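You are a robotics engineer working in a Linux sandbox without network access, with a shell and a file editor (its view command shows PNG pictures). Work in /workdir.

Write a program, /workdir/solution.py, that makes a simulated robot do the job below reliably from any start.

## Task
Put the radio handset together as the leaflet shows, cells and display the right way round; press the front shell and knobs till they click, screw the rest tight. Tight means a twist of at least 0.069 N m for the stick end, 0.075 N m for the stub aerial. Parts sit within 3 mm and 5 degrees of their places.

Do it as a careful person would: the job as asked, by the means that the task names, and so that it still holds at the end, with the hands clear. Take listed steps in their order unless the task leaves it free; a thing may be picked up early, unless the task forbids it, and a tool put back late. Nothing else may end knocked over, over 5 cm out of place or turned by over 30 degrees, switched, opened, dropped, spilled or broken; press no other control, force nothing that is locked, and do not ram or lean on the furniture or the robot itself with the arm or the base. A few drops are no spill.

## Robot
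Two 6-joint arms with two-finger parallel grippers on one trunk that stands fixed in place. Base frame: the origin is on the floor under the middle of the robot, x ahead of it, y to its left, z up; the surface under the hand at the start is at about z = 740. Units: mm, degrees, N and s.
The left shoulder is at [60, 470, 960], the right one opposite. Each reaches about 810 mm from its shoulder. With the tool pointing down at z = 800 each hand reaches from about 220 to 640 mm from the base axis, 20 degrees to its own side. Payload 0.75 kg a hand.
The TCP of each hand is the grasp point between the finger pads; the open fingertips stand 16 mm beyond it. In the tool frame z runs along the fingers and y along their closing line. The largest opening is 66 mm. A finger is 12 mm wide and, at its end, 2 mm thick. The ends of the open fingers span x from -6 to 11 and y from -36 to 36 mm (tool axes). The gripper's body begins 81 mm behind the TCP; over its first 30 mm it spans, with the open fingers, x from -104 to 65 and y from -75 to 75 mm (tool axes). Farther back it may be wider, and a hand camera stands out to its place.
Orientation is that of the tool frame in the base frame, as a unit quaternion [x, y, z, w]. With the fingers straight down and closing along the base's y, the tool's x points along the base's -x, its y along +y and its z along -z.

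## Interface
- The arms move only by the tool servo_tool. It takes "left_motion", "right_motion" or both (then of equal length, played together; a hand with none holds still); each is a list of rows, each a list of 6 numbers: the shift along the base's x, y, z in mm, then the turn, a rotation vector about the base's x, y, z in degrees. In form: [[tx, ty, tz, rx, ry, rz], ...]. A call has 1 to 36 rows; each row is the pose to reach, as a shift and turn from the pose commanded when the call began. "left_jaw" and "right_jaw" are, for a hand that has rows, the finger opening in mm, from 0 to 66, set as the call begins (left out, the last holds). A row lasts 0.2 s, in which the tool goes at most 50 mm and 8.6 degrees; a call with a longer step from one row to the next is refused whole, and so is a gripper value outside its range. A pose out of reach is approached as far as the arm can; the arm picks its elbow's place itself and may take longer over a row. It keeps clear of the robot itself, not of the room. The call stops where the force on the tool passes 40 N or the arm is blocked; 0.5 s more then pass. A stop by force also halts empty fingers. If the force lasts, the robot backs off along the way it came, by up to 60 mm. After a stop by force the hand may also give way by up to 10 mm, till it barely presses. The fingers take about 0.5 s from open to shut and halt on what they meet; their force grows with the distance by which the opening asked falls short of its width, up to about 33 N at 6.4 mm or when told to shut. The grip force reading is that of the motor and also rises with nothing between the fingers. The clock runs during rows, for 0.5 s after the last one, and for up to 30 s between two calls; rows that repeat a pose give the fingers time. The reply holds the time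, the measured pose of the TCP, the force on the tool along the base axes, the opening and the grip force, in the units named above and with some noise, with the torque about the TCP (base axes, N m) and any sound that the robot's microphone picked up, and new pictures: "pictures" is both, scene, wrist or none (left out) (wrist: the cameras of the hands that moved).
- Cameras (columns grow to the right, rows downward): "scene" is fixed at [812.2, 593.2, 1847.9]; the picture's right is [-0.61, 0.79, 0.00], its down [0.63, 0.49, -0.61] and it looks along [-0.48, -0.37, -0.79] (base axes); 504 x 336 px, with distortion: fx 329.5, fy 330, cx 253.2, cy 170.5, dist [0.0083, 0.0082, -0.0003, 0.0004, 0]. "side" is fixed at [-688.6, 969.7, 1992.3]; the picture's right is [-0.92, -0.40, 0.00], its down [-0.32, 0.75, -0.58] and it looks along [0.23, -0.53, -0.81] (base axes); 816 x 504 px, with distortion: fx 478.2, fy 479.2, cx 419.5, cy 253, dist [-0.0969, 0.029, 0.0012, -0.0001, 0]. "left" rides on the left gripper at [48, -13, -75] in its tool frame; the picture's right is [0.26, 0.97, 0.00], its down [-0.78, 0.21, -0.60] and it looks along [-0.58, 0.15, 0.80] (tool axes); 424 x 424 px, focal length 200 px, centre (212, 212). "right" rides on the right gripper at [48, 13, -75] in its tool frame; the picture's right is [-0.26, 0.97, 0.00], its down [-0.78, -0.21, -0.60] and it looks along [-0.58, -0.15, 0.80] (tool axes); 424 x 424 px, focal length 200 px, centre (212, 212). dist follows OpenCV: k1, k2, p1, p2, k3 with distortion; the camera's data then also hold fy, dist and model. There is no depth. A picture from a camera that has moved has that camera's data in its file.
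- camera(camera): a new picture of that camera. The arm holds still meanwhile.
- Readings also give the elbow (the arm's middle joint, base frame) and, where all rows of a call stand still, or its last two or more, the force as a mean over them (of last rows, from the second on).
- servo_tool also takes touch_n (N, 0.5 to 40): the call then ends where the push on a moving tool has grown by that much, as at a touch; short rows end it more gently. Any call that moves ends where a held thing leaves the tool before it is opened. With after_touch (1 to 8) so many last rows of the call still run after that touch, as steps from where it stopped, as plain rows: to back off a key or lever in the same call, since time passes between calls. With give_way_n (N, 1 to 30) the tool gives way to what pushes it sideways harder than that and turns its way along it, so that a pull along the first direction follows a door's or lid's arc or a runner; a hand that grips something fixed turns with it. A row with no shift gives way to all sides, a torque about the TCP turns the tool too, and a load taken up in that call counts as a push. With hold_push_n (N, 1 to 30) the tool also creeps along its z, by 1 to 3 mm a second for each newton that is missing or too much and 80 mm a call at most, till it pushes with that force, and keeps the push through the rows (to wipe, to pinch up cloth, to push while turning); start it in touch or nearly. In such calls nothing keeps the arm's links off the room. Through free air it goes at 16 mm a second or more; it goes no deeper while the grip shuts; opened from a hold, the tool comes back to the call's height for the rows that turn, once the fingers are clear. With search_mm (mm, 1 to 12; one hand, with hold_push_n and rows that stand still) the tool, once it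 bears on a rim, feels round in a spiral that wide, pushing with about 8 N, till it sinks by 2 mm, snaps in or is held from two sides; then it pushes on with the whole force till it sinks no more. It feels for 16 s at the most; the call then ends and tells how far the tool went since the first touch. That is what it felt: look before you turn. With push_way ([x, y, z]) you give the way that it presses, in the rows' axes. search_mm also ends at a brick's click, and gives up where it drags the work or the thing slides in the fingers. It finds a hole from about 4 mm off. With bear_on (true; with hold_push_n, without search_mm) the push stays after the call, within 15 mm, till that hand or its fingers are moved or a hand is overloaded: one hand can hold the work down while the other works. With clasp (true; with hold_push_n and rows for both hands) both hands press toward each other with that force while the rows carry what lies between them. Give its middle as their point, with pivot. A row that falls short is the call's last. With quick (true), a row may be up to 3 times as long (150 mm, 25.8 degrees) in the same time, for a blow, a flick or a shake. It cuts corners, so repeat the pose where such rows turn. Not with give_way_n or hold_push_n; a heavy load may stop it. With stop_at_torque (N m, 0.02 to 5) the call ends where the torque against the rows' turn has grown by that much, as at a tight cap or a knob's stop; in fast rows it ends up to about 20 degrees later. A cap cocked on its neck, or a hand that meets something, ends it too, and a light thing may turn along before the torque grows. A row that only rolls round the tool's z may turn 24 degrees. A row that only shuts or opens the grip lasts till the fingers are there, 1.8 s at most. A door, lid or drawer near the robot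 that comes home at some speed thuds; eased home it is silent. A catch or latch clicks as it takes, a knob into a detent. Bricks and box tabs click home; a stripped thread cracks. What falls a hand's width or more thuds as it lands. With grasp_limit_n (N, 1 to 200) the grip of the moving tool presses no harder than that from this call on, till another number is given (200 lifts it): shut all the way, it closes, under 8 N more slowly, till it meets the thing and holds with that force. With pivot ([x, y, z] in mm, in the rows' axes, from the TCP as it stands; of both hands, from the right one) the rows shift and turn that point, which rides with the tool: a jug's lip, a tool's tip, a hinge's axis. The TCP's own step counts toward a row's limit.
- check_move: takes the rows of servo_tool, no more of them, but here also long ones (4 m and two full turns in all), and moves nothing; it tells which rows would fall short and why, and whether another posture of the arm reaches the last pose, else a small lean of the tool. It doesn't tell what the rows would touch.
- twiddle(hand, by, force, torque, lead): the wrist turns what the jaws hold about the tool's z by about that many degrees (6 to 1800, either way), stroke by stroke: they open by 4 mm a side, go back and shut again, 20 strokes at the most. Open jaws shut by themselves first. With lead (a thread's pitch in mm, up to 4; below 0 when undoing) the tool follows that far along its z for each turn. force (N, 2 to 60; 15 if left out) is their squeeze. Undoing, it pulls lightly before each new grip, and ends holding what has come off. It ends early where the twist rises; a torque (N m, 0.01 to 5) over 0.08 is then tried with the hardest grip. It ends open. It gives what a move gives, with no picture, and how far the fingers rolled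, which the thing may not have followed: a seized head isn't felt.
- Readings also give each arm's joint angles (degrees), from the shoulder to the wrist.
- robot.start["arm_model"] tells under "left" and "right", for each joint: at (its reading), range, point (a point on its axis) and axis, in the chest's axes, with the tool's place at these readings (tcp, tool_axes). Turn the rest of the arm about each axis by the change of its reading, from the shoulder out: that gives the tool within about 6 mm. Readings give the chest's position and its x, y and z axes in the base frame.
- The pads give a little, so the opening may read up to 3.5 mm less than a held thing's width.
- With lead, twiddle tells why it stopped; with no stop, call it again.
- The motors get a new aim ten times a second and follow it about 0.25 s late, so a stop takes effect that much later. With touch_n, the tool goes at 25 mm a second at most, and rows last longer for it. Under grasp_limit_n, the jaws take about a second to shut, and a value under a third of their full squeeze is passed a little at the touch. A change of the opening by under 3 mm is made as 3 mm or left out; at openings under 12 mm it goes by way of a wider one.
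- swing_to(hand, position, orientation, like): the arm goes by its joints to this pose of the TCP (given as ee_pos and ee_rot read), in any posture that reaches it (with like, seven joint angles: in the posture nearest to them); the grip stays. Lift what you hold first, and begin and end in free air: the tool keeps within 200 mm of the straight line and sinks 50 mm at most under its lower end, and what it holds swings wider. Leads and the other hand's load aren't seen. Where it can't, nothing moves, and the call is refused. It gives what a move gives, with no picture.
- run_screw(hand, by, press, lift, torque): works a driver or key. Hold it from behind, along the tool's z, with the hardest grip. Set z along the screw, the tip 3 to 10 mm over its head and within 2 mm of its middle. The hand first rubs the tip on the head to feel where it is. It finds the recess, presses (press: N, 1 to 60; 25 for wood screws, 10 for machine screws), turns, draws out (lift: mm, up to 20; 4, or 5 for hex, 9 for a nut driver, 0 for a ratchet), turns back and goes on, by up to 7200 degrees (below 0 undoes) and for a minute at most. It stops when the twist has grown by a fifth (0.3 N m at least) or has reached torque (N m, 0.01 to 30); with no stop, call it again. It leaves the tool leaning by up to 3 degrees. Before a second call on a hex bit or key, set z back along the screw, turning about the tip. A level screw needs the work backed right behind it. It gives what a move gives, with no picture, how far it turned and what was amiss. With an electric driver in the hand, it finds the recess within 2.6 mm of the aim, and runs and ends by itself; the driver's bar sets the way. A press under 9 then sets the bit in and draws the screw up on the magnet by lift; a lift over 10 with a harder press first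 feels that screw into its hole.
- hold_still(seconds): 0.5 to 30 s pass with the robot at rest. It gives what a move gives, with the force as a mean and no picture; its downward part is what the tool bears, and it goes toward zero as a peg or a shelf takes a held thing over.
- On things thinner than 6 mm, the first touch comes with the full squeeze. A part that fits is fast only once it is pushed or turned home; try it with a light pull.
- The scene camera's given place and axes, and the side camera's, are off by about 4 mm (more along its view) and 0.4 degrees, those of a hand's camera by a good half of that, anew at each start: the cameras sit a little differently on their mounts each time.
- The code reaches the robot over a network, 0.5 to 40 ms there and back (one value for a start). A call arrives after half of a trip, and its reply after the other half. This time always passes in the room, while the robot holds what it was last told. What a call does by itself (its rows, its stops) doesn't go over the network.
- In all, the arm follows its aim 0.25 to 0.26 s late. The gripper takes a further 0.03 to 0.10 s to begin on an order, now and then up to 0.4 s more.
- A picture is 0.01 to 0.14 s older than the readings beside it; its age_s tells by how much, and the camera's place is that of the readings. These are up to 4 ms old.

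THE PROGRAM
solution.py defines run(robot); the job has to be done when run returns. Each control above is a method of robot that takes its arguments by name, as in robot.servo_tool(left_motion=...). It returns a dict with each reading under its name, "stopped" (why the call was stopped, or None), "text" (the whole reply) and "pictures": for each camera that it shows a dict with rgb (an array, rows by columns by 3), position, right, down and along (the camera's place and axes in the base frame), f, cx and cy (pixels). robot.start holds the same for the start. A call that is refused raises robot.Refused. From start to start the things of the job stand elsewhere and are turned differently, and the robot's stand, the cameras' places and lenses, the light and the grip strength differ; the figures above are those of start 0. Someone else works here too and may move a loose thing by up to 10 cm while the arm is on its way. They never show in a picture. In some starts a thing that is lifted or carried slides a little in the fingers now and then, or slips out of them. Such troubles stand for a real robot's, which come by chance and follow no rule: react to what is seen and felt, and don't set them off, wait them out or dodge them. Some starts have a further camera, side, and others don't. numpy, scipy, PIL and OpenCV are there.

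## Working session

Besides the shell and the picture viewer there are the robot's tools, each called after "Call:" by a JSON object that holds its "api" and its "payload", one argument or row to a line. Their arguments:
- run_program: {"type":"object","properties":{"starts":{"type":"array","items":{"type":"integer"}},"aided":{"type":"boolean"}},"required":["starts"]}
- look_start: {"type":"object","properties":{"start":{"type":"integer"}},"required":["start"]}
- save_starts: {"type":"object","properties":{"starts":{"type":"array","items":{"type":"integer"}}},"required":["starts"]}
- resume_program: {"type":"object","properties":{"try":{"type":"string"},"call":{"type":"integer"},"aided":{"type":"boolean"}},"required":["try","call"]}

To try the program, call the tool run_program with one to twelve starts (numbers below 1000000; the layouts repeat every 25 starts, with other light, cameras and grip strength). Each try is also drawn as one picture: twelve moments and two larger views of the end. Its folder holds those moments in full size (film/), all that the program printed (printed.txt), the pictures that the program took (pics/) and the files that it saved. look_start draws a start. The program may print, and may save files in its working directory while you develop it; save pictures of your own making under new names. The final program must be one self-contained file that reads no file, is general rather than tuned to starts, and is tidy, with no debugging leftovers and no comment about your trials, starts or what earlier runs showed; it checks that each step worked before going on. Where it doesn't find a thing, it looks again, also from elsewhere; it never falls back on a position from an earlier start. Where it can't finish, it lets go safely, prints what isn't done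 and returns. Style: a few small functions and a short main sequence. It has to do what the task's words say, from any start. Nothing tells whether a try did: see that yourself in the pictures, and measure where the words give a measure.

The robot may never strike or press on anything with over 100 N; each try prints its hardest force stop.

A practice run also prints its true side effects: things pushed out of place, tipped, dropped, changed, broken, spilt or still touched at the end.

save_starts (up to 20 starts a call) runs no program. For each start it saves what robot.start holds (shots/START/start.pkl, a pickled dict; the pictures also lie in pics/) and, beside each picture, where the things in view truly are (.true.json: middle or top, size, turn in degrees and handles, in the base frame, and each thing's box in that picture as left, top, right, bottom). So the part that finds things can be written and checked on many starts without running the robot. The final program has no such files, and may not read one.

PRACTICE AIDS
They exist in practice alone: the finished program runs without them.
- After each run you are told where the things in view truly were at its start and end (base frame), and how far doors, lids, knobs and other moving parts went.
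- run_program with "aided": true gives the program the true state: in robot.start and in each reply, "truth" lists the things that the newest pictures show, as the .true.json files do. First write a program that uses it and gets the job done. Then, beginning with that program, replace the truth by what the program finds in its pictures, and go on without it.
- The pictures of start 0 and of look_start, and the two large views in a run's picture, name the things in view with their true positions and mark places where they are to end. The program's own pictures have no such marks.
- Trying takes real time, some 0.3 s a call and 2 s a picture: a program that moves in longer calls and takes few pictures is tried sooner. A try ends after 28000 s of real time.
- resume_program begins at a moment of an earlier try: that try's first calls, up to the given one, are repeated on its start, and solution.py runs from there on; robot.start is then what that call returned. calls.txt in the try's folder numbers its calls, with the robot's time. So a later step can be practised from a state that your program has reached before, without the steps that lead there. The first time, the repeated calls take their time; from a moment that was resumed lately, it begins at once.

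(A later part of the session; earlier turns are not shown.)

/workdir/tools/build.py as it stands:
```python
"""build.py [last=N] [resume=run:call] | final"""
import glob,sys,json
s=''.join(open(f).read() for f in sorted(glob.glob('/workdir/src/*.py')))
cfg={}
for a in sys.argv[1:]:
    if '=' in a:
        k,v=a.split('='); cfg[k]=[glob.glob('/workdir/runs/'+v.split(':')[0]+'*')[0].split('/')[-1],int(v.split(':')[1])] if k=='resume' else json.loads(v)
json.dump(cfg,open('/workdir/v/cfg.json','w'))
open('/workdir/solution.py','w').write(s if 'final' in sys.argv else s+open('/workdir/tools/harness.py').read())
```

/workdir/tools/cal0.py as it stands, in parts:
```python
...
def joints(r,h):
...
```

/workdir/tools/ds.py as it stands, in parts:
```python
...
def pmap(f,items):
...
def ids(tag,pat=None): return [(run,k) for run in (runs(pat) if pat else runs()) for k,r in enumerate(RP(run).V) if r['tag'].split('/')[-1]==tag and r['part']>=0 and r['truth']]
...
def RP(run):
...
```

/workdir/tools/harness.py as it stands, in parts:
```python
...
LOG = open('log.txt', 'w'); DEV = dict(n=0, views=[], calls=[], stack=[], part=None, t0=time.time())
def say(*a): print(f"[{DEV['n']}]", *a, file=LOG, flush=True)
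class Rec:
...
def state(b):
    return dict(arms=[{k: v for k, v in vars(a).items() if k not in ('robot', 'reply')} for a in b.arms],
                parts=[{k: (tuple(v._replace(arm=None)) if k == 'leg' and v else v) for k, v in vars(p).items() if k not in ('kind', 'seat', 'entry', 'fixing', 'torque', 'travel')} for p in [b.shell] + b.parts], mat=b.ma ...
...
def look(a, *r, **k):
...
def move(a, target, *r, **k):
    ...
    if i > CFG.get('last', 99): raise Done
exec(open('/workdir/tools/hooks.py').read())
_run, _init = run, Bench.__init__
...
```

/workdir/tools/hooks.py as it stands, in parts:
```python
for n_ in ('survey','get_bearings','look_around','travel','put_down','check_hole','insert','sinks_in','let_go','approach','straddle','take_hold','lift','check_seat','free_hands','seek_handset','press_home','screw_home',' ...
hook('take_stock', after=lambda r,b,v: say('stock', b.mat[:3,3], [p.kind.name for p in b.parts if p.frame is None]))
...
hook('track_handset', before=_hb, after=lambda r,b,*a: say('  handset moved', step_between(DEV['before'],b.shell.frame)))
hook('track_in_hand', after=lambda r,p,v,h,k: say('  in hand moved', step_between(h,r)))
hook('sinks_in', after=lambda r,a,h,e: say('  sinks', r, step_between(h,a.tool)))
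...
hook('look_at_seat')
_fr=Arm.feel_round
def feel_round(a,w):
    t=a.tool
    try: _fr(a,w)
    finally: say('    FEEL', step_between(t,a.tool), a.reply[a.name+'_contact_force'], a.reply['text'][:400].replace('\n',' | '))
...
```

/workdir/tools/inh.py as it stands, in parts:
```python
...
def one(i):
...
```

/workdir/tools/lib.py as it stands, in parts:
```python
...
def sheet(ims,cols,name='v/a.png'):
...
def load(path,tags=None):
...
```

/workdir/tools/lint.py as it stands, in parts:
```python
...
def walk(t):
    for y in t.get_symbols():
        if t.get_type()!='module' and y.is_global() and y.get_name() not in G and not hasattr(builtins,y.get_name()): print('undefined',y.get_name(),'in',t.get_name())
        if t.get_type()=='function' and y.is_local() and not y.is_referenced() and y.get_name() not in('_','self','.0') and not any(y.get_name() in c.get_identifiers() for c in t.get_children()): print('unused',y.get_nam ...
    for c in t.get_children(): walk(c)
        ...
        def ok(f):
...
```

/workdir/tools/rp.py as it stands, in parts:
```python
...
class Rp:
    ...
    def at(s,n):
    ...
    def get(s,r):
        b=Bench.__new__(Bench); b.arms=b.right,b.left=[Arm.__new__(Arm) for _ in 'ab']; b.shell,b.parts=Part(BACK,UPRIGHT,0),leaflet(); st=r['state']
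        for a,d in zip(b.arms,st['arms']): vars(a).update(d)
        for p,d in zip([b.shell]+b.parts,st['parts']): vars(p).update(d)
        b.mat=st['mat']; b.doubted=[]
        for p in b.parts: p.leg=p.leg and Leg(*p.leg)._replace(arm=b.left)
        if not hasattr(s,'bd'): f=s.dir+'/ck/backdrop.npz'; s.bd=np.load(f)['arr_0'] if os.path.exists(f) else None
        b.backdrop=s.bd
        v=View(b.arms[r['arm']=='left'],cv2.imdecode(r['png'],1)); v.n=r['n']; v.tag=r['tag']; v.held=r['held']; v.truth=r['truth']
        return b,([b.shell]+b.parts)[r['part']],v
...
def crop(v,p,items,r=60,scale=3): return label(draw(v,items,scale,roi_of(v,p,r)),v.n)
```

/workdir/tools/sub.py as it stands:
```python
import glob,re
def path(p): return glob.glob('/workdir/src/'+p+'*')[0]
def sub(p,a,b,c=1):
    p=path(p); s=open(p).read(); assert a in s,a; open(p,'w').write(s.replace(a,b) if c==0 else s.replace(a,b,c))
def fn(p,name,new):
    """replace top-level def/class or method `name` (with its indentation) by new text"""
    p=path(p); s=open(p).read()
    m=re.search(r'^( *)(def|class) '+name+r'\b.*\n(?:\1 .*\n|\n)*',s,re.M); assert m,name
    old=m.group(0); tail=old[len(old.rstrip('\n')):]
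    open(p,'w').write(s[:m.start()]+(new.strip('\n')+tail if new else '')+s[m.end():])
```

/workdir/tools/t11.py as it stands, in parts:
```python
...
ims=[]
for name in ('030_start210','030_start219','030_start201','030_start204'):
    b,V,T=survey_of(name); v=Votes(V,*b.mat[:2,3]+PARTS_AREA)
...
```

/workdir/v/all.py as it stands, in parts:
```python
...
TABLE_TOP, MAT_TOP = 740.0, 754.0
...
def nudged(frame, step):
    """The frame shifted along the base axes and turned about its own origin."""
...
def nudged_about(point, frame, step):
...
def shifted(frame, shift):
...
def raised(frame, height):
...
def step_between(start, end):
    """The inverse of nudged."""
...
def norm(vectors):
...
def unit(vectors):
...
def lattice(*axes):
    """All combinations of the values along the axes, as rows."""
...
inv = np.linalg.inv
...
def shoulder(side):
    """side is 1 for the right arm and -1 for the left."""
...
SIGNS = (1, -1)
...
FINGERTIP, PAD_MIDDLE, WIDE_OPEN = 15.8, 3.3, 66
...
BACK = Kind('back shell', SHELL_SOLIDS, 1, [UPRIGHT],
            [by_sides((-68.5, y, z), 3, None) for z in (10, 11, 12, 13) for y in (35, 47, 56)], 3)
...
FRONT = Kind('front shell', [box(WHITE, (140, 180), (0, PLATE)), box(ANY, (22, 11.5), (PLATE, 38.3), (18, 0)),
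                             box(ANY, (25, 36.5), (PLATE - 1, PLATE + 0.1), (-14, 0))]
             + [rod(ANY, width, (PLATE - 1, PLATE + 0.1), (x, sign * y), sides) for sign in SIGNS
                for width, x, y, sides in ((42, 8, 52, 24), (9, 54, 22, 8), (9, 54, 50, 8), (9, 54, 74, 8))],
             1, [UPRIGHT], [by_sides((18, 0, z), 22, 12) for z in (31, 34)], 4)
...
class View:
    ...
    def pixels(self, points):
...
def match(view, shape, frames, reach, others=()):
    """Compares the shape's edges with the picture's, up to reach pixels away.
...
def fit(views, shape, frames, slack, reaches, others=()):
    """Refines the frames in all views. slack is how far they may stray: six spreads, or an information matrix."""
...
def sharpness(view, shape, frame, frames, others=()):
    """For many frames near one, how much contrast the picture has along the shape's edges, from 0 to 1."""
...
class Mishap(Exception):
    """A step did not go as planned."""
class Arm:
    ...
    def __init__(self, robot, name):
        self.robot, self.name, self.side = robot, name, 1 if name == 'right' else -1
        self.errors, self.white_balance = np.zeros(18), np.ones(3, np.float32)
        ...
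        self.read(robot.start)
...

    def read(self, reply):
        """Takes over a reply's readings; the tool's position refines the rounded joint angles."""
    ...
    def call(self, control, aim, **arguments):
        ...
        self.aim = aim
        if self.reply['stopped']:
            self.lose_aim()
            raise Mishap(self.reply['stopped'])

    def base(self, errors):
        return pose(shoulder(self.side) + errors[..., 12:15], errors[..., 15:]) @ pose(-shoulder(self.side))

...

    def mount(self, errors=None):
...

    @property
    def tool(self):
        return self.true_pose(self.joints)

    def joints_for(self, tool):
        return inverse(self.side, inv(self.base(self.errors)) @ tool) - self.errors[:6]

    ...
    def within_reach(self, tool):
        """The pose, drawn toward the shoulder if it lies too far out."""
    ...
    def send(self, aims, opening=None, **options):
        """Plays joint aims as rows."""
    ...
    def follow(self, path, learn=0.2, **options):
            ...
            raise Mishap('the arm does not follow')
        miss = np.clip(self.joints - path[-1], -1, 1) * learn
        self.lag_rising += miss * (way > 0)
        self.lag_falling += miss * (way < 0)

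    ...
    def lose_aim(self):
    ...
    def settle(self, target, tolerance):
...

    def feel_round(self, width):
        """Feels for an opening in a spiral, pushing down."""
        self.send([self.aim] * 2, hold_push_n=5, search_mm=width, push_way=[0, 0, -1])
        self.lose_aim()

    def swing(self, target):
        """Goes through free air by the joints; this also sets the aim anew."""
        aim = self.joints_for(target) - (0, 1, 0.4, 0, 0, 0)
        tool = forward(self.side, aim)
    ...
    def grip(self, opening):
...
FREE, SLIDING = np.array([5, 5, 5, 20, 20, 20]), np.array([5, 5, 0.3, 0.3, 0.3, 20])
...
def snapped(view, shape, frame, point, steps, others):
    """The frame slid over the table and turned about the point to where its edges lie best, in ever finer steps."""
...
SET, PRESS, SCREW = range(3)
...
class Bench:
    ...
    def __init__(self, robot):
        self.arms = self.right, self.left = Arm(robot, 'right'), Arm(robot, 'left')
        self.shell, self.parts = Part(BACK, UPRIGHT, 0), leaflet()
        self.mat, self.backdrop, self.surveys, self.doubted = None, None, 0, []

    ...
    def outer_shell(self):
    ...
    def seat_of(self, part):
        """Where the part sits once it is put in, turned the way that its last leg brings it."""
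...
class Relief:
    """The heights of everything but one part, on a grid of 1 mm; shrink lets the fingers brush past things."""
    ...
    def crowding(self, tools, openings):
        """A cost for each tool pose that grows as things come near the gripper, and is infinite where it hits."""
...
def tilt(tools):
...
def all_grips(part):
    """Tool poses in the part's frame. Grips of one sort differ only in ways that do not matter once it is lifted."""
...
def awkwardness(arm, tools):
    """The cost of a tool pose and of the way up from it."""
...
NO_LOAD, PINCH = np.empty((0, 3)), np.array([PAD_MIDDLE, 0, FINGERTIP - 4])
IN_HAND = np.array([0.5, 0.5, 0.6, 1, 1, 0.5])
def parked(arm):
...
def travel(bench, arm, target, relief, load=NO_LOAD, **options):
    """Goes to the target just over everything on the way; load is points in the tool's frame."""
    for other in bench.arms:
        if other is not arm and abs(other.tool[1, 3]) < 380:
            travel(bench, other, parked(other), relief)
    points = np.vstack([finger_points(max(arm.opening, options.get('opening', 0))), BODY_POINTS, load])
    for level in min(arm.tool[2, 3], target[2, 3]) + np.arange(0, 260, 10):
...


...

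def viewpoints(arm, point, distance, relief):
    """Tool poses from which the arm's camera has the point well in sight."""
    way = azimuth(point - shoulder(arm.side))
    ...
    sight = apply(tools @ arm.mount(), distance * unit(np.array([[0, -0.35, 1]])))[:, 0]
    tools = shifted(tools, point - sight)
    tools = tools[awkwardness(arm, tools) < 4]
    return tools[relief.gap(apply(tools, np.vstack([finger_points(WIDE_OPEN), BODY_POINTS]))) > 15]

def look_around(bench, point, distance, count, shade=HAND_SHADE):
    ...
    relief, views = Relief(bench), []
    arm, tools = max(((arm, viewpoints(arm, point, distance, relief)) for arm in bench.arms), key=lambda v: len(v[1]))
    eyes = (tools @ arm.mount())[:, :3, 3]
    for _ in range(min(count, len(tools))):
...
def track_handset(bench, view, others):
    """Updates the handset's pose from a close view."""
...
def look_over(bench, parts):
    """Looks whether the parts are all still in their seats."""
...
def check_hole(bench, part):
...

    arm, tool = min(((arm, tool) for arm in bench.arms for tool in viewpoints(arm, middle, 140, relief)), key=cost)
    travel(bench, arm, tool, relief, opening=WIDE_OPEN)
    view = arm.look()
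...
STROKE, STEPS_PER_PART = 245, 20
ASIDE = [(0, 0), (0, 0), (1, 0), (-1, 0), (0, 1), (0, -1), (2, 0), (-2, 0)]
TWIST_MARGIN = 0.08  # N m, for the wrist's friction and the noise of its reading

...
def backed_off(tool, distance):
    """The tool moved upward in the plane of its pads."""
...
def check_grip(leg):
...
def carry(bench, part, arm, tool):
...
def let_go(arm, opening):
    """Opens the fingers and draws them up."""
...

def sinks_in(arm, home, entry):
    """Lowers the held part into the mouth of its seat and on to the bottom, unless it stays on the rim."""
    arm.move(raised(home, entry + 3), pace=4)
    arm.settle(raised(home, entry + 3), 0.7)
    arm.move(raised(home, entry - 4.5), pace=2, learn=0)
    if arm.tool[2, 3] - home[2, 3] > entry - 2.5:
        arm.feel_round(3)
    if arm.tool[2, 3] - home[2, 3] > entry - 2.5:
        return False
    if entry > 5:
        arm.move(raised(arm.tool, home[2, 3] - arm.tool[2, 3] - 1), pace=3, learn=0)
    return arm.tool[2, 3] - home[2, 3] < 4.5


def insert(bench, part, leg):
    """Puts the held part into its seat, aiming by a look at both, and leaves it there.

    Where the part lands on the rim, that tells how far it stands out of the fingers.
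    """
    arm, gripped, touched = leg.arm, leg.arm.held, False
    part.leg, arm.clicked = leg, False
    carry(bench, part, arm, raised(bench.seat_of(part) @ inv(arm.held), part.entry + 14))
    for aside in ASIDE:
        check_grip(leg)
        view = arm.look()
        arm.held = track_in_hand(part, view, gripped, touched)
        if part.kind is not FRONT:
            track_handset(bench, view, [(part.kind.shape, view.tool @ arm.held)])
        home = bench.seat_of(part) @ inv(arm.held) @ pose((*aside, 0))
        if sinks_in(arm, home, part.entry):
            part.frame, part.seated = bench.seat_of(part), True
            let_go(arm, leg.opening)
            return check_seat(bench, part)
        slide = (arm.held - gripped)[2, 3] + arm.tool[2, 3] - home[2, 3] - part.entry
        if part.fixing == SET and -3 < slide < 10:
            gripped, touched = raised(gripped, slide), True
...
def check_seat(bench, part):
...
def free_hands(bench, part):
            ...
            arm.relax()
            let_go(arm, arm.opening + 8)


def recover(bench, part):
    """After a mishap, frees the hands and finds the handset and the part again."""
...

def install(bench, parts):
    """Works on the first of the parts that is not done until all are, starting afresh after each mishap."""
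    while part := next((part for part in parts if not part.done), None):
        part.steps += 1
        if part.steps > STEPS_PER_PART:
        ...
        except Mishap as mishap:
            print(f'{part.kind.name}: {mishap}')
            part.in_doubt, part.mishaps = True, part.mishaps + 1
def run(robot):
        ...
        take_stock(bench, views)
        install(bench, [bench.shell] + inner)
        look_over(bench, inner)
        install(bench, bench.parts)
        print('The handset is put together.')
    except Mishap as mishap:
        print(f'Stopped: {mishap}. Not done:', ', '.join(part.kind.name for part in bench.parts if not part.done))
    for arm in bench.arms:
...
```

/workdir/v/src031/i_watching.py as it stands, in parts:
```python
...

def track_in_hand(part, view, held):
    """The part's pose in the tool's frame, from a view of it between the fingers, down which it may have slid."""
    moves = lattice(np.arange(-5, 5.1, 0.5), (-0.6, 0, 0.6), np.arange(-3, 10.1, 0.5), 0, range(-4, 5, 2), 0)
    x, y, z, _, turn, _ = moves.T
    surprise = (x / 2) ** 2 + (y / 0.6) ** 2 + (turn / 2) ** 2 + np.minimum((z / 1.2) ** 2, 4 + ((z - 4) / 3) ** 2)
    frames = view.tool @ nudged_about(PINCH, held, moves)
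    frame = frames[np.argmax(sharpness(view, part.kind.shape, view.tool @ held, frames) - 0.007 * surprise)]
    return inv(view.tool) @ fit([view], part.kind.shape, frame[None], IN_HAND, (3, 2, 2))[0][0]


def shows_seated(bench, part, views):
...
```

```bash
cd /workdir; cat > /tmp/e5.py <<'E'
import sys; sys.path.insert(0,'/workdir/tools')
from sub import *
sub('e','''        if self.reply['stopped']:
            self.lose_aim()
''','''        if self.reply['stopped']:
            self.other.read(self.reply)
            self.other.lose_aim()
            self.lose_aim()
''')
sub('e',"self.robot, self.name, self.side = robot, name, 1 if name == 'right' else -1","self.robot, self.name, self.side, self.other = robot, name, 1 if name == 'right' else -1, None")
sub('e',"-1, 1) * learn\n","-1, 1) * learn * self.aim_known\n")
fn('e','feel_round','''
    def feel_round(self, width):
        """Feels for an opening in a spiral, pushing down, and tells whether it found one."""
        with contextlib.suppress(Mishap):
            self.send([self.aim] * 2, hold_push_n=5, search_mm=width, push_way=[0, 0, -1])
        self.lose_aim()
        return 'it sank' in str(self.reply['stopped'])
''')
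sub('g','''        self.shell, self.parts =''','''        self.right.other, self.left.other = self.left, self.right
        self.shell, self.parts =''')
sub('i','''    for other in bench.arms:
        if other is not arm and abs(other.tool[1, 3]) < 380:
            travel(bench, other, parked(other), relief)
''','''    if abs(arm.other.tool[1, 3]) < 380:
        travel(bench, arm.other, parked(arm.other), relief)
''')
fn('i','track_in_hand','''
def track_in_hand(part, view, held):
    """The part's pose in the tool's frame, from a view of it between the fingers, down which it may have slid."""
    moves = lattice(np.arange(-5, 5.1, 0.5), (-0.6, 0, 0.6), np.arange(-3, 10.1, 0.5), 0, range(-4, 5, 2), 0)
    x, y, z, _, turn, _ = moves.T
    surprise = (x / 2) ** 2 + (y / 0.6) ** 2 + (turn / 2) ** 2 + np.minimum((z / 1.2) ** 2, 4 + ((z - 4) / 3) ** 2)
    frames = view.tool @ nudged_about(PINCH, held, moves)
    frame = frames[np.argmax(sharpness(view, part.kind.shape, view.tool @ held, frames) - 0.007 * surprise)]
    return inv(view.tool) @ fit([view], part.kind.shape, frame[None], IN_HAND, (3, 2, 2))[0][0]
''')
fn('j','sinks_in','''
def sinks_in(arm, home, entry):
    """Lowers the held part into the mouth of its seat, feeling for it where it lands on the rim, and on to the bottom."""
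    arm.move(raised(home, entry + 3), pace=4)
    arm.settle(raised(home, entry + 3), 0.7)
    arm.move(raised(home, entry - 4.5), pace=2, learn=0)
    if arm.tool[2, 3] - home[2, 3] > entry - 2.5 and not arm.feel_round(3):
        return False
    if arm.tool[2, 3] - home[2, 3] > 1.5:
        arm.move(raised(arm.tool, home[2, 3] - arm.tool[2, 3] - 1), pace=3, learn=0)
    return arm.tool[2, 3] - home[2, 3] < 5.5
''')
fn('j','insert','''
def insert(bench, part, leg):
    """Puts the held part into its seat, aiming by a look at both, and leaves it there."""
    arm, gripped = leg.arm, leg.arm.held
    part.leg, arm.clicked = leg, False
    carry(bench, part, arm, raised(bench.seat_of(part) @ inv(arm.held), part.entry + 14))
    for _ in range(4):
        check_grip(leg)
        view = arm.look()
        arm.held = track_in_hand(part, view, gripped)
        if part.kind is not FRONT:
            track_handset(bench, view, [(part.kind.shape, view.tool @ arm.held)])
        home = bench.seat_of(part) @ inv(arm.held)
        if sinks_in(arm, home, part.entry):
            part.frame, part.seated = bench.seat_of(part), True
            let_go(arm, leg.opening)
            return check_seat(bench, part)
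        arm.move(raised(arm.tool, home[2, 3] - arm.tool[2, 3] + part.entry + 22), pace=4, learn=0)
        arm.swing(arm.tool)
    raise Mishap('it does not go into its seat')
''')
sub('j',"\nASIDE = [(0, 0), (0, 0), (1, 0), (-1, 0), (0, 1), (0, -1), (2, 0), (-2, 0)]","")
E
python /tmp/e5.py; sed -i "s/lambda r,p,v,h,k:/lambda r,p,v,h:/; s/a.reply\['text'\]\[:400\].replace('\\\\n',' | ')/str(a.reply['stopped'])[28:120]/; s/    try: _fr(a,w)/    try: return _fr(a,w)/" tools/hooks.py; sed -i "s/if k not in ('robot', 'reply')}/if k not in ('robot', 'reply', 'other')}/" tools/harness.py; sed -i "s/ and not any(y.get_name() in c.get_identifiers() for c in t.get_children())/ and 0/" tools/lint.py; python tools/lint.py
cd tools; cat > t1.py <<'E'
from ds import *
R=Rp('033_start210'); b,p,v=R.at(991); st=pickle.load(open(R.dir+'/ck/991.pkl','rb')); p.frame=st['parts'][12]['frame']; print(p.frame,b.mat[:3,3])
relief=Relief(b,p); arm=b.right
g=all_grips(p); print((g.costs<np.inf).sum())
T=p.frame@g.poses; a=awkwardness(arm,T); ok=(g.costs+a)<np.inf; print('awk',ok.sum(), np.unique(g.widths[ok]))
J=arm.joints_for(T)
for w in (50,7):
    m=(g.widths==w)&(g.costs<np.inf)&(tilt(T)<75); i=np.argsort(-J[m][:,2])[:400:40]; print(np.c_[J[m][i],tilt(T[m][i]),a[m][i],relief.crowding(T[m][i],g.openings[m][i])].round(0))
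E
python t1.py
```

```text
1748 lines; long: [248, 605, 1169, 1194, 1201, 1578]
[[  0.94  -0.01   0.35 679.95]
 [  0.01   1.    -0.01 -56.79]
 [ -0.35   0.01   0.94 749.98]
 [  0.     0.     0.     1.  ]] [513.36 -69.8  754.  ]
8064
awk 0 []
[[  45.   88.   19.  -87.   42.   95.   75.   inf   inf]
 [  29.   81.   12.   20.  123.   31.   40.   inf   inf]
 [  39.   79.   12.  -21.   67.   39.   30.   inf    0.]
 [  44.   88.   12.  -65.   44.   74.   65.   inf   inf]
 [  42.   84.   12.  -41.  130.  -75.   57.   inf   inf]
 [  20.   85.   12.   56.   83.  -70.   58.   inf   inf]
 [  44.   89.   12.  -65.   44. -105.   65.   inf   inf]
 [  42.   84.   12.  -42.   51. -125.   50.   inf   inf]
 [  28.   84.   12.   33.  137. -142.   60.   inf   inf]
 [  20.   85.   12.   56.   83.  109.   58.   inf   inf]]
[[  34.   69.   54. -177.   17.    4.   73.   inf   inf]
 [  39.   71.   46.  -92.   20.  -77.   65.   inf   inf]
 [  33.   70.   39.   10.   19.  176.   53.   inf   inf]
 [  28.   79.   19.   34.   40.  148.   52.   inf    2.]
 [  29.   80.   12.   20.  125.   31.   40.   inf   inf]
 [  32.   76.   12.    5.   96.   14.    7.   inf   inf]
 [  35.   78.   12.   -8.   61.   20.   31.   inf    0.]
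 [  31.   78.   12.    9.  119.   -1.   29.   inf   inf]
 [  31.   76.   12.    8.   91.   -1.   11.   inf   inf]
 [  29.   83.   12.   23.  142.   20.   60.   inf   inf]]
```

```bash
cd /workdir/tools; cat > t1.py <<'E'
from rp import *
for run in ('033_start210','030_start210','030_start201','030_start204'):
    R=Rp(run); last={}; print(run)
    for n,name,tag,k,r in R.calls:
        if 'time_s' in r: t=r['time_s']
        for x in r.get('truth') or []:
            if 'gimbal' in x['name'] and 'centre' in x and x['centre'][0]>640:
                key=x['centre'][1]>-200
                if key not in last or norm(np.subtract(last[key],x['centre']))>1.9: print('  ',n,t,tag[-25:],x['centre'],x['tilt']); last[key]=x['centre']
import pickle; s=pickle.load(open('/workdir/shots/0/start.pkl','rb')); print([j['range'] for j in s['arm_model']['right']['joints']] if 'joints' in s['arm_model']['right'] else s['arm_model']['right'])
E
python t1.py | cut -c1-300 | head -50
```

```text
033_start210
   1 1.7 survey/park [688.0, -375.0, 772.0] 16
   1 1.7 survey/park [675.0, -59.0, 774.0] 29
   54 89.7 move_on/take_hold [689.0, -377.0, 771.0] 19
   267 521.0 move_on/straddle [690.0, -372.0, 765.0] 0
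   267 521.0 move_on/straddle [678.0, -59.0, 773.0] 23
   268 522.1 move_on/straddle [681.0, -58.0, 772.0] 22
   343 687.4 move_on/straddle [683.0, -58.0, 772.0] 20
   804 1604.2 move_on/put_down/let_go [685.0, -57.0, 772.0] 19
   884 1742.8 move_on/straddle [692.0, -371.0, 765.0] 0
   891 1751.4 move_on/lift [698.0, -370.0, 786.0] 2
   892 1752.8 move_on/lift [688.0, -370.0, 783.0] 1
030_start210
   1 1.7 survey/park [688.0, -375.0, 772.0] 16
   1 1.7 survey/park [675.0, -59.0, 774.0] 29
   54 88.5 move_on/straddle [689.0, -377.0, 772.0] 19
030_start201
   1 1.6 survey/park [740.0, -263.0, 772.0] 14
   1 1.6 survey/park [729.0, -158.0, 774.0] 19
   467 881.4 move_on/lift [735.0, -264.0, 774.0] 15
   468 883.0 move_on/lift [738.0, -264.0, 780.0] 14
   469 884.5 move_on/lift [737.0, -264.0, 789.0] 14
   500 949.7 move_on/lift [729.0, -159.0, 781.0] 19
   501 951.3 move_on/lift [731.0, -161.0, 797.0] 18
030_start204
   1 1.9 survey/park [681.0, 50.0, 772.0] 22
   1 1.9 survey/park [673.0, -84.0, 775.0] 21
   2 3.8 survey/park [681.0, 50.0, 772.0] 22
   2 3.8 survey/park [673.0, -84.0, 775.0] 21
   3 5.1 survey [681.0, 50.0, 772.0] 22
   3 5.1 survey [673.0, -84.0, 775.0] 21
   4 5.1 survey [681.0, 50.0, 772.0] 22
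   4 5.1 survey [673.0, -84.0, 775.0] 21
   5 6.7 survey [681.0, 50.0, 772.0] 22
   5 6.7 survey [673.0, -84.0, 775.0] 21
   6 6.7 survey [681.0, 50.0, 772.0] 22
   6 6.7 survey [673.0, -84.0, 775.0] 21
   7 8.7 survey [681.0, 50.0, 772.0] 22
   7 8.7 survey [673.0, -84.0, 775.0] 21
   8 8.7 survey [681.0, 50.0, 772.0] 22
   8 8.7 survey [673.0, -84.0, 775.0] 21
   9 11.6 survey [681.0, 50.0, 772.0] 22
   9 11.6 survey [673.0, -84.0, 775.0] 21
   10 11.6 survey [681.0, 50.0, 772.0] 22
   10 11.6 survey [673.0, -84.0, 775.0] 21
   11 13.4 survey [681.0, 50.0, 772.0] 22
   11 13.4 survey [673.0, -84.0, 775.0] 21
   12 13.4 survey [681.0, 50.0, 772.0] 22
   12 13.4 survey [673.0, -84.0, 775.0] 21
   13 15.6 survey [681.0, 50.0, 772.0] 22Traceback (most recent call last):
  File "/workdir/tools/t1.py", line 9, in <module>
    if key not in last or norm(np.subtract(last[key],x['centre']))>1.9: print('  ',n,t,tag[-25:],x['centre'],x['tilt']); last[key]=x['centre']
                                                                        ~~~~~^^^^^^^^^^^^^^^^^^^^^^^^^^^^^^^^^^^^^^^^^^
BrokenPipeError: [Errno 32] Broken pipe
```

```bash
cd /workdir; python -c "
import pickle; s=pickle.load(open('shots/0/start.pkl','rb')); m=s['arm_model']['right']; print(str(m)[:900])"
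```

```text
{'at': [55.87, 35.98, 0.0, 48.96, 0.04, 95.94, 55.68], 'range': [[-175.0, 175.0], [-104.0, 70.0], [0.0, 0.0], [2.0, 178.0], [-175.0, 175.0], [-105.0, 126.0], [-175.0, 175.0]], 'point': [[60.0, -470.0, -48.1], [60.0, -470.0, 0.0], [60.0, -470.0, 0.0], [185.9, -284.2, 207.8], [297.7, -119.3, 225.4], [353.6, -36.9, 234.2], [352.7, -38.1, 129.5]], 'axis': [[0.0, 0.0, 1.0], [-0.8277, 0.5611, 0.0], [0.0, 0.0, 0.0], [-0.8277, 0.5611, 0.0], [0.5589, 0.8245, 0.0881], [-0.8278, 0.5611, 0.0007], [-0.0093, -0.0123, -0.9999]], 'slides': [False, False, False, False, False, False, False], 'tcp': [351.9, -39.3, 34.5], 'tool_axes': [[-1.0, -0.0024, 0.0085], [-0.0025, 0.9999, -0.0123], [-0.0085, -0.0123, -0.9999]]}
```

```bash
cd /workdir/tools; sed -i "s/v=View(b.arms\[r\['arm'\]=='left'\],cv2.imdecode(r\['png'\],1))/v=View(b.arms[r['arm']=='left'],cv2.imdecode(r['png'],1),r.get('shade',.8))/" rp.py; cat > t1.py <<'E'
from ds import *
R=Rp('033_start202'); ims=[]
for r in R.V:
    if 'look_over' in r['tag'] or r['n'] in range(824,829):
        b,p,v=R.get(r); seen=b.shell; others=[(q.kind.shape,q.frame) for q in b.parts if q.seated]
        out=[]
        for steps in ((1,.4),(2.2,1,.4)):
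            f=snapped(v,BACK.shape,seen.frame,v.tool[:3,3],steps,others); F,S,_=fit([v],BACK.shape,f[None],SLIDING,(3,2,2),others); out.append((step_between(seen.frame,F[0]).round(1),(S[0,0]/(S[0,1]+20)).round(2)))
        print(v.n,tilt(v.tool).round(),v.joints.round(),out)
        ims.append(crop(v,seen.frame[:3,3],[(BACK.shape,F[0])],130,2))
sheet(ims,2)
E
python t1.py; grep -E "^\[94[0-9]\]" ../runs/033_start202/log.txt | tail -18 | cut -c1-100
```

```text
828 45.0 [  9.  36. 100. -37.  76. 110.] [(array([ 0.5,  2.4,  0.2,  0.1,  0.1, -0.5]), np.float64(0.48)), (array([ 0.4,  2.4,  0.4,  0.2,  0.1, -0.4]), np.float64(0.49))]
942 16.0 [-22.   5. 128.   2.  32. 148.] [(array([-0.6,  0. , -0. , -0. ,  0.2,  0.1]), np.float64(0.59)), (array([-0.6,  0. , -0. , -0. ,  0.2,  0.1]), np.float64(0.59))]
944 45.0 [-53.  37.  96.  41.  78. 159.] [(array([-0.5,  0.2,  0.7, -0.2, -0.1,  0.1]), np.float64(0.48)), (array([-0.5,  0.2,  0.7, -0.2, -0.1,  0.1]), np.float64(0.48))]
946 45.0 [  9.  36.  98. -36.  77. 109.] [(array([-0.5,  0.5,  0.2,  0.3,  0.1,  0. ]), np.float64(0.47)), (array([-0.5,  0.5,  0.2,  0.3,  0.1,  0. ]), np.float64(0.47))]
[946]   shows seated 1 truth err [-0.4 -1.1 -0.3] tilt 0 yaw -2.0
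[946]   shows seated 1 truth err [-0.3 -0.6 -1.7] tilt 112 yaw 178.0
[946]   shows seated 1 truth err [-0.3 -0.6 -1.4] tilt 0 yaw 179.0
[946]   shows seated 1 truth err [-0.3 -1.1 -0.7] tilt 0 yaw 178.0
[946]   shows seated 1 truth err [-0.4 -1.3 -1.2] tilt 0 yaw 88.0
[946]   shows seated 1 truth err [-0.4 -0.5 -1.1] tilt 0 yaw 178.0
[946]   shows seated 1 truth err [-0.3 -0.3 -0.8] tilt 0 yaw 178.0
[946]   shows seated 1 truth err [-0.3 -0.6 -0.7] tilt 0 yaw -92.0
[946]   shows seated 1 truth err [-0.4 -0.7 -1. ] tilt 0 yaw 178.0
[946]   shows seated 1 truth err [-0.4 -0.3 -0.9] tilt 0 yaw -2.0
[946]   shows seated 1 truth err [ 0.1 -0.6 -1.5] tilt 0 yaw 88.0
[946]   shows seated 1 truth err [ 0.1 -1.3 -1.1] tilt 0 yaw 178.0
[946] MISHAP look_over/seat_votes/track_handset the handset is not where it was
[946] MISHAP look_over/seat_votes/track_handset the handset is not where it was
[946]   votes [1. 1. 1. 1. 1. 1. 1. 1. 1. 1. 1. 1.]
[946] INSPECT doubts []
[946] == part 13 front shell real 1654s cpu 135s
[946] END
```

View /workdir/v/a.png

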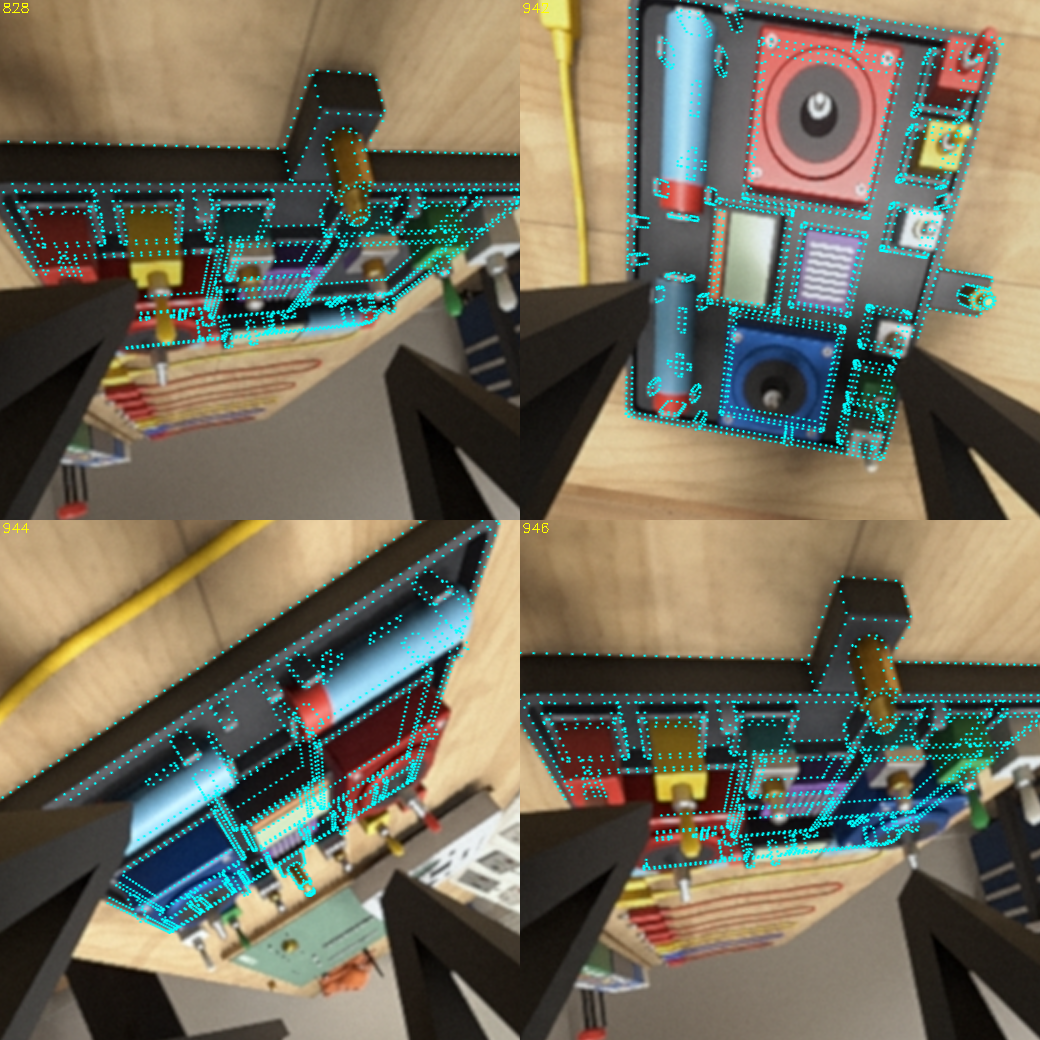

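```bash
cd /workdir/tools; cat > hs.py <<'E'
from ds import *
def feats(v,shape,f,others):
    F=shifted(f,np.array([(0,0,0),(3,3,0),(-3,3,0),(3,-3,0),(-3,-3,0)])*v.pixels(v.tool[:3,3]+v.tool[:3,2]*50)[1]/130)
    S=match(v,shape,F,2,others)[2]; s=S[:,0]/(S[:,1]+20); sh=sharpness(v,shape,f,F,others)
    return s[0],s[1:].mean(),sh[0],sh[1:].mean()
def one(i):
    b,p,v=get(i); v.shade=.8; seen=b.outer_shell(); shape=seen.kind.shape
    if p.kind is FRONT and v.held is not None: return
    others=[(q.kind.shape,q.frame) for q in b.parts if q.seated and q is not seen]
    if v.held is not None: others.append((p.kind.shape,v.tool@v.held))
    def tr(f0,steps):
        f=snapped(v,shape,f0,v.tool[:3,3],steps,others); return fit([v],shape,f[None],SLIDING,(3,2,2),others)[0][0]
    g=tr(seen.frame,(1,.4)); rng=np.random.default_rng(v.n); out=[(1,*feats(v,shape,g,others))]
    for steps in ((1,.4),(2.2,1,.4)):
        t=rng.random()*6.28; f=tr(nudged(seen.frame,np.r_[np.array([np.cos(t),np.sin(t)])*rng.uniform(15,40),0,0,0,rng.normal()*8]),steps)
        if norm(step_between(g,f))>3: out.append((0,*feats(v,shape,f,others)))
    return v.id,seen is b.shell,out
I=[i for t in('insert','check_seat','look_at_seat','look_around') for i in ids(t,sys.argv[1:]) if t!='look_around' or RP(i[0]).V[i[1]]['tag'].split('/')[-2] in('look_over',)]
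R=[r for r in pmap(one,I) if r]; pickle.dump(R,open('../v/hs.pkl','wb'))
for back in (1,0):
    A=np.array([o for _,k,out in R if k==back for o in out]); T,F=A[A[:,0]==1],A[A[:,0]==0]; print(len(T),len(F))
    for name,f in (('s',lambda A:A[:,1]),('s-b',lambda A:A[:,1]-A[:,2]),('sh',lambda A:A[:,3]),('sh/b',lambda A:A[:,3]/A[:,4]),('2s-b',lambda A:2*A[:,1]-A[:,2])):
        print(name,'true',np.sort(f(T))[:8],np.median(f(T)).round(2),'false',np.sort(f(F))[::-1][:8],np.median(f(F)).round(2))
E
time python hs.py 030 033 029 026
```

```text
241 401
s true [0.47 0.47 0.59 0.61 0.62 0.64 0.64 0.65] 0.76 false [0.55 0.54 0.53 0.52 0.51 0.51 0.51 0.49] 0.22
s-b true [0.26 0.29 0.3  0.31 0.31 0.31 0.31 0.32] 0.46 false [0.3  0.28 0.27 0.27 0.26 0.26 0.26 0.24] 0.04
sh true [0.46 0.47 0.47 0.49 0.49 0.49 0.49 0.49] 0.56 false [0.44 0.43 0.43 0.43 0.43 0.42 0.42 0.41] 0.26
sh/b true [1.39 1.41 1.43 1.44 1.47 1.49 1.51 1.52] 1.82 false [1.72 1.72 1.68 1.68 1.64 1.63 1.62 1.58] 1.17
2s-b true [0.73 0.78 0.9  0.93 0.95 0.96 0.96 0.99] 1.21 false [0.83 0.77 0.76 0.76 0.75 0.74 0.73 0.73] 0.26
57 92
s true [-0.02  0.48  0.73  0.77  0.78  0.86  0.87  0.87] 1.01 false [0.6  0.54 0.53 0.51 0.46 0.46 0.45 0.44] -0.02
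s-b true [0.04 0.48 0.66 0.69 0.76 0.8  0.89 0.91] 1.02 false [0.76 0.71 0.59 0.56 0.54 0.53 0.52 0.52] 0.11
sh true [0.26 0.53 0.55 0.55 0.55 0.56 0.56 0.57] 0.59 false [0.56 0.43 0.35 0.32 0.31 0.3  0.29 0.29] 0.2
sh/b true [1.31 1.93 2.71 2.73 2.8  2.83 2.83 2.84] 3.64 false [3.43 3.02 2.68 2.67 2.63 2.45 2.45 2.43] 1.5
2s-b true [0.02 0.96 1.47 1.49 1.58 1.65 1.74 1.8 ] 2.04 false [1.36 1.25 1.07 1.02 1.01 0.99 0.97 0.94] 0.06
real	2m48.919s
user	5m0.070s
sys	0m18.042s
```

```bash
cd /workdir; cat > /tmp/e6.py <<'E'
import sys; sys.path.insert(0,'/workdir/tools')
from sub import *
sub('i','def viewpoints(arm, point, distance, relief):\n    """Tool poses from which the arm\'s camera has the point well in sight."""','def viewpoints(arm, point, distance, relief, slant=45):\n    """Tool poses from which the arm\'s camera has the point well in sight, at most so far from the vertical."""')
sub('i','''    tools = shifted(tools, point - sight)
    tools = tools[awkwardness(arm, tools) < 4]
''','''    steep = unit(sight - (tools @ arm.mount())[:, :3, 3])[:, 2] < -np.cos(np.radians(slant))
    tools = shifted(tools, point - sight)
    tools = tools[steep & (awkwardness(arm, tools) < 4)]
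''')
sub('i','''    arm, tool = min(((arm, tool) for arm in bench.arms for tool in viewpoints(arm, middle, 140, relief)), key=cost)
''','''    choices = [(arm, tool) for arm in bench.arms for tool in viewpoints(arm, middle, 140, relief, 70)]
    if not choices:
        return
    arm, tool = min(choices, key=cost)
''')
sub('i','''    arm, tools = max(((arm, viewpoints(arm, point, distance, relief)) for arm in bench.arms), key=lambda v: len(v[1]))
''','''    for slant in (45, 70):
        arm, tools = max(((arm, viewpoints(arm, point, distance, relief, slant)) for arm in bench.arms),
                         key=lambda choice: len(choice[1]))
        if len(tools) >= 3 * count:
            break
    else:
        raise Mishap('no way to look at it')
''')
sub('i',', relief, slant=45):',', relief, slant):')
fn('j','let_go','''
def withdraw(arm):
    arm.move(backed_off(arm.tool, 15), pace=5, learn=0)
    arm.move(arm.within_reach(raised(arm.tool, 20)))


def let_go(arm, opening):
    arm.grip(min(opening, WIDE_OPEN))
    arm.held = None
    withdraw(arm)
''')
sub('j','''            let_go(arm, arm.opening + 8)
''','''            let_go(arm, arm.opening + 8)
        elif arm.tool[2, 3] < MAT_TOP + 80:
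            withdraw(arm)
''')
sub('j','''def install(bench, parts):
    """Works on the first of the parts that is not done until all are, starting afresh after each mishap."""
    while part := next((part for part in parts if not part.done), None):
''','''def at_hand(part):
    return part.frame is None or min(norm((part.frame[:3, 3] - shoulder(side))[:2]) for side in SIGNS) < 700


def work_on(bench, parts, until):
    """Works on the first of the parts that has not got so far until all have, starting afresh after each mishap."""
    while part := next((part for part in parts if part.in_doubt or not until(part)), None):
''')
sub('j','''        install(bench, [bench.shell] + inner)
        look_over(bench, inner)
        install(bench, bench.parts)
''','''        work_on(bench, bench.parts, until=at_hand)
        work_on(bench, [bench.shell] + inner, until=is_done)
        look_over(bench, inner)
        work_on(bench, bench.parts, until=is_done)
''')
sub('j','def at_hand(part):','''def is_done(part):
    return part.seated and (part.fast or part.fixing == SET)


def at_hand(part):''')
sub('j','if not part.done))','if not is_done(part)))')
sub('g','''    @property
    def done(self):
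        return self.seated and (self.fast or self.fixing == SET) and not self.in_doubt

''','')
sub('j','''            print(f'{part.kind.name}: {mishap}')''','''            print(f'{part.kind.name}: {mishap}'.split(';')[0])''')
E
python /tmp/e6.py; python tools/lint.py; python tools/build.py; cat >> tools/harness.py <<'E'
E
sed -i 's/^def say(\*a): print(/_print = print\ndef print(*a, **k):\n    if str(a[0]).startswith(("Stopped", "The handset", "calls")) or "Error" in str(a[0]): _print(*a, **k)\ndef say(*a): _print(/' tools/harness.py; python tools/build.py
```

```text
1768 lines; long: [248, 605, 1165, 1190, 1197, 1587]
```

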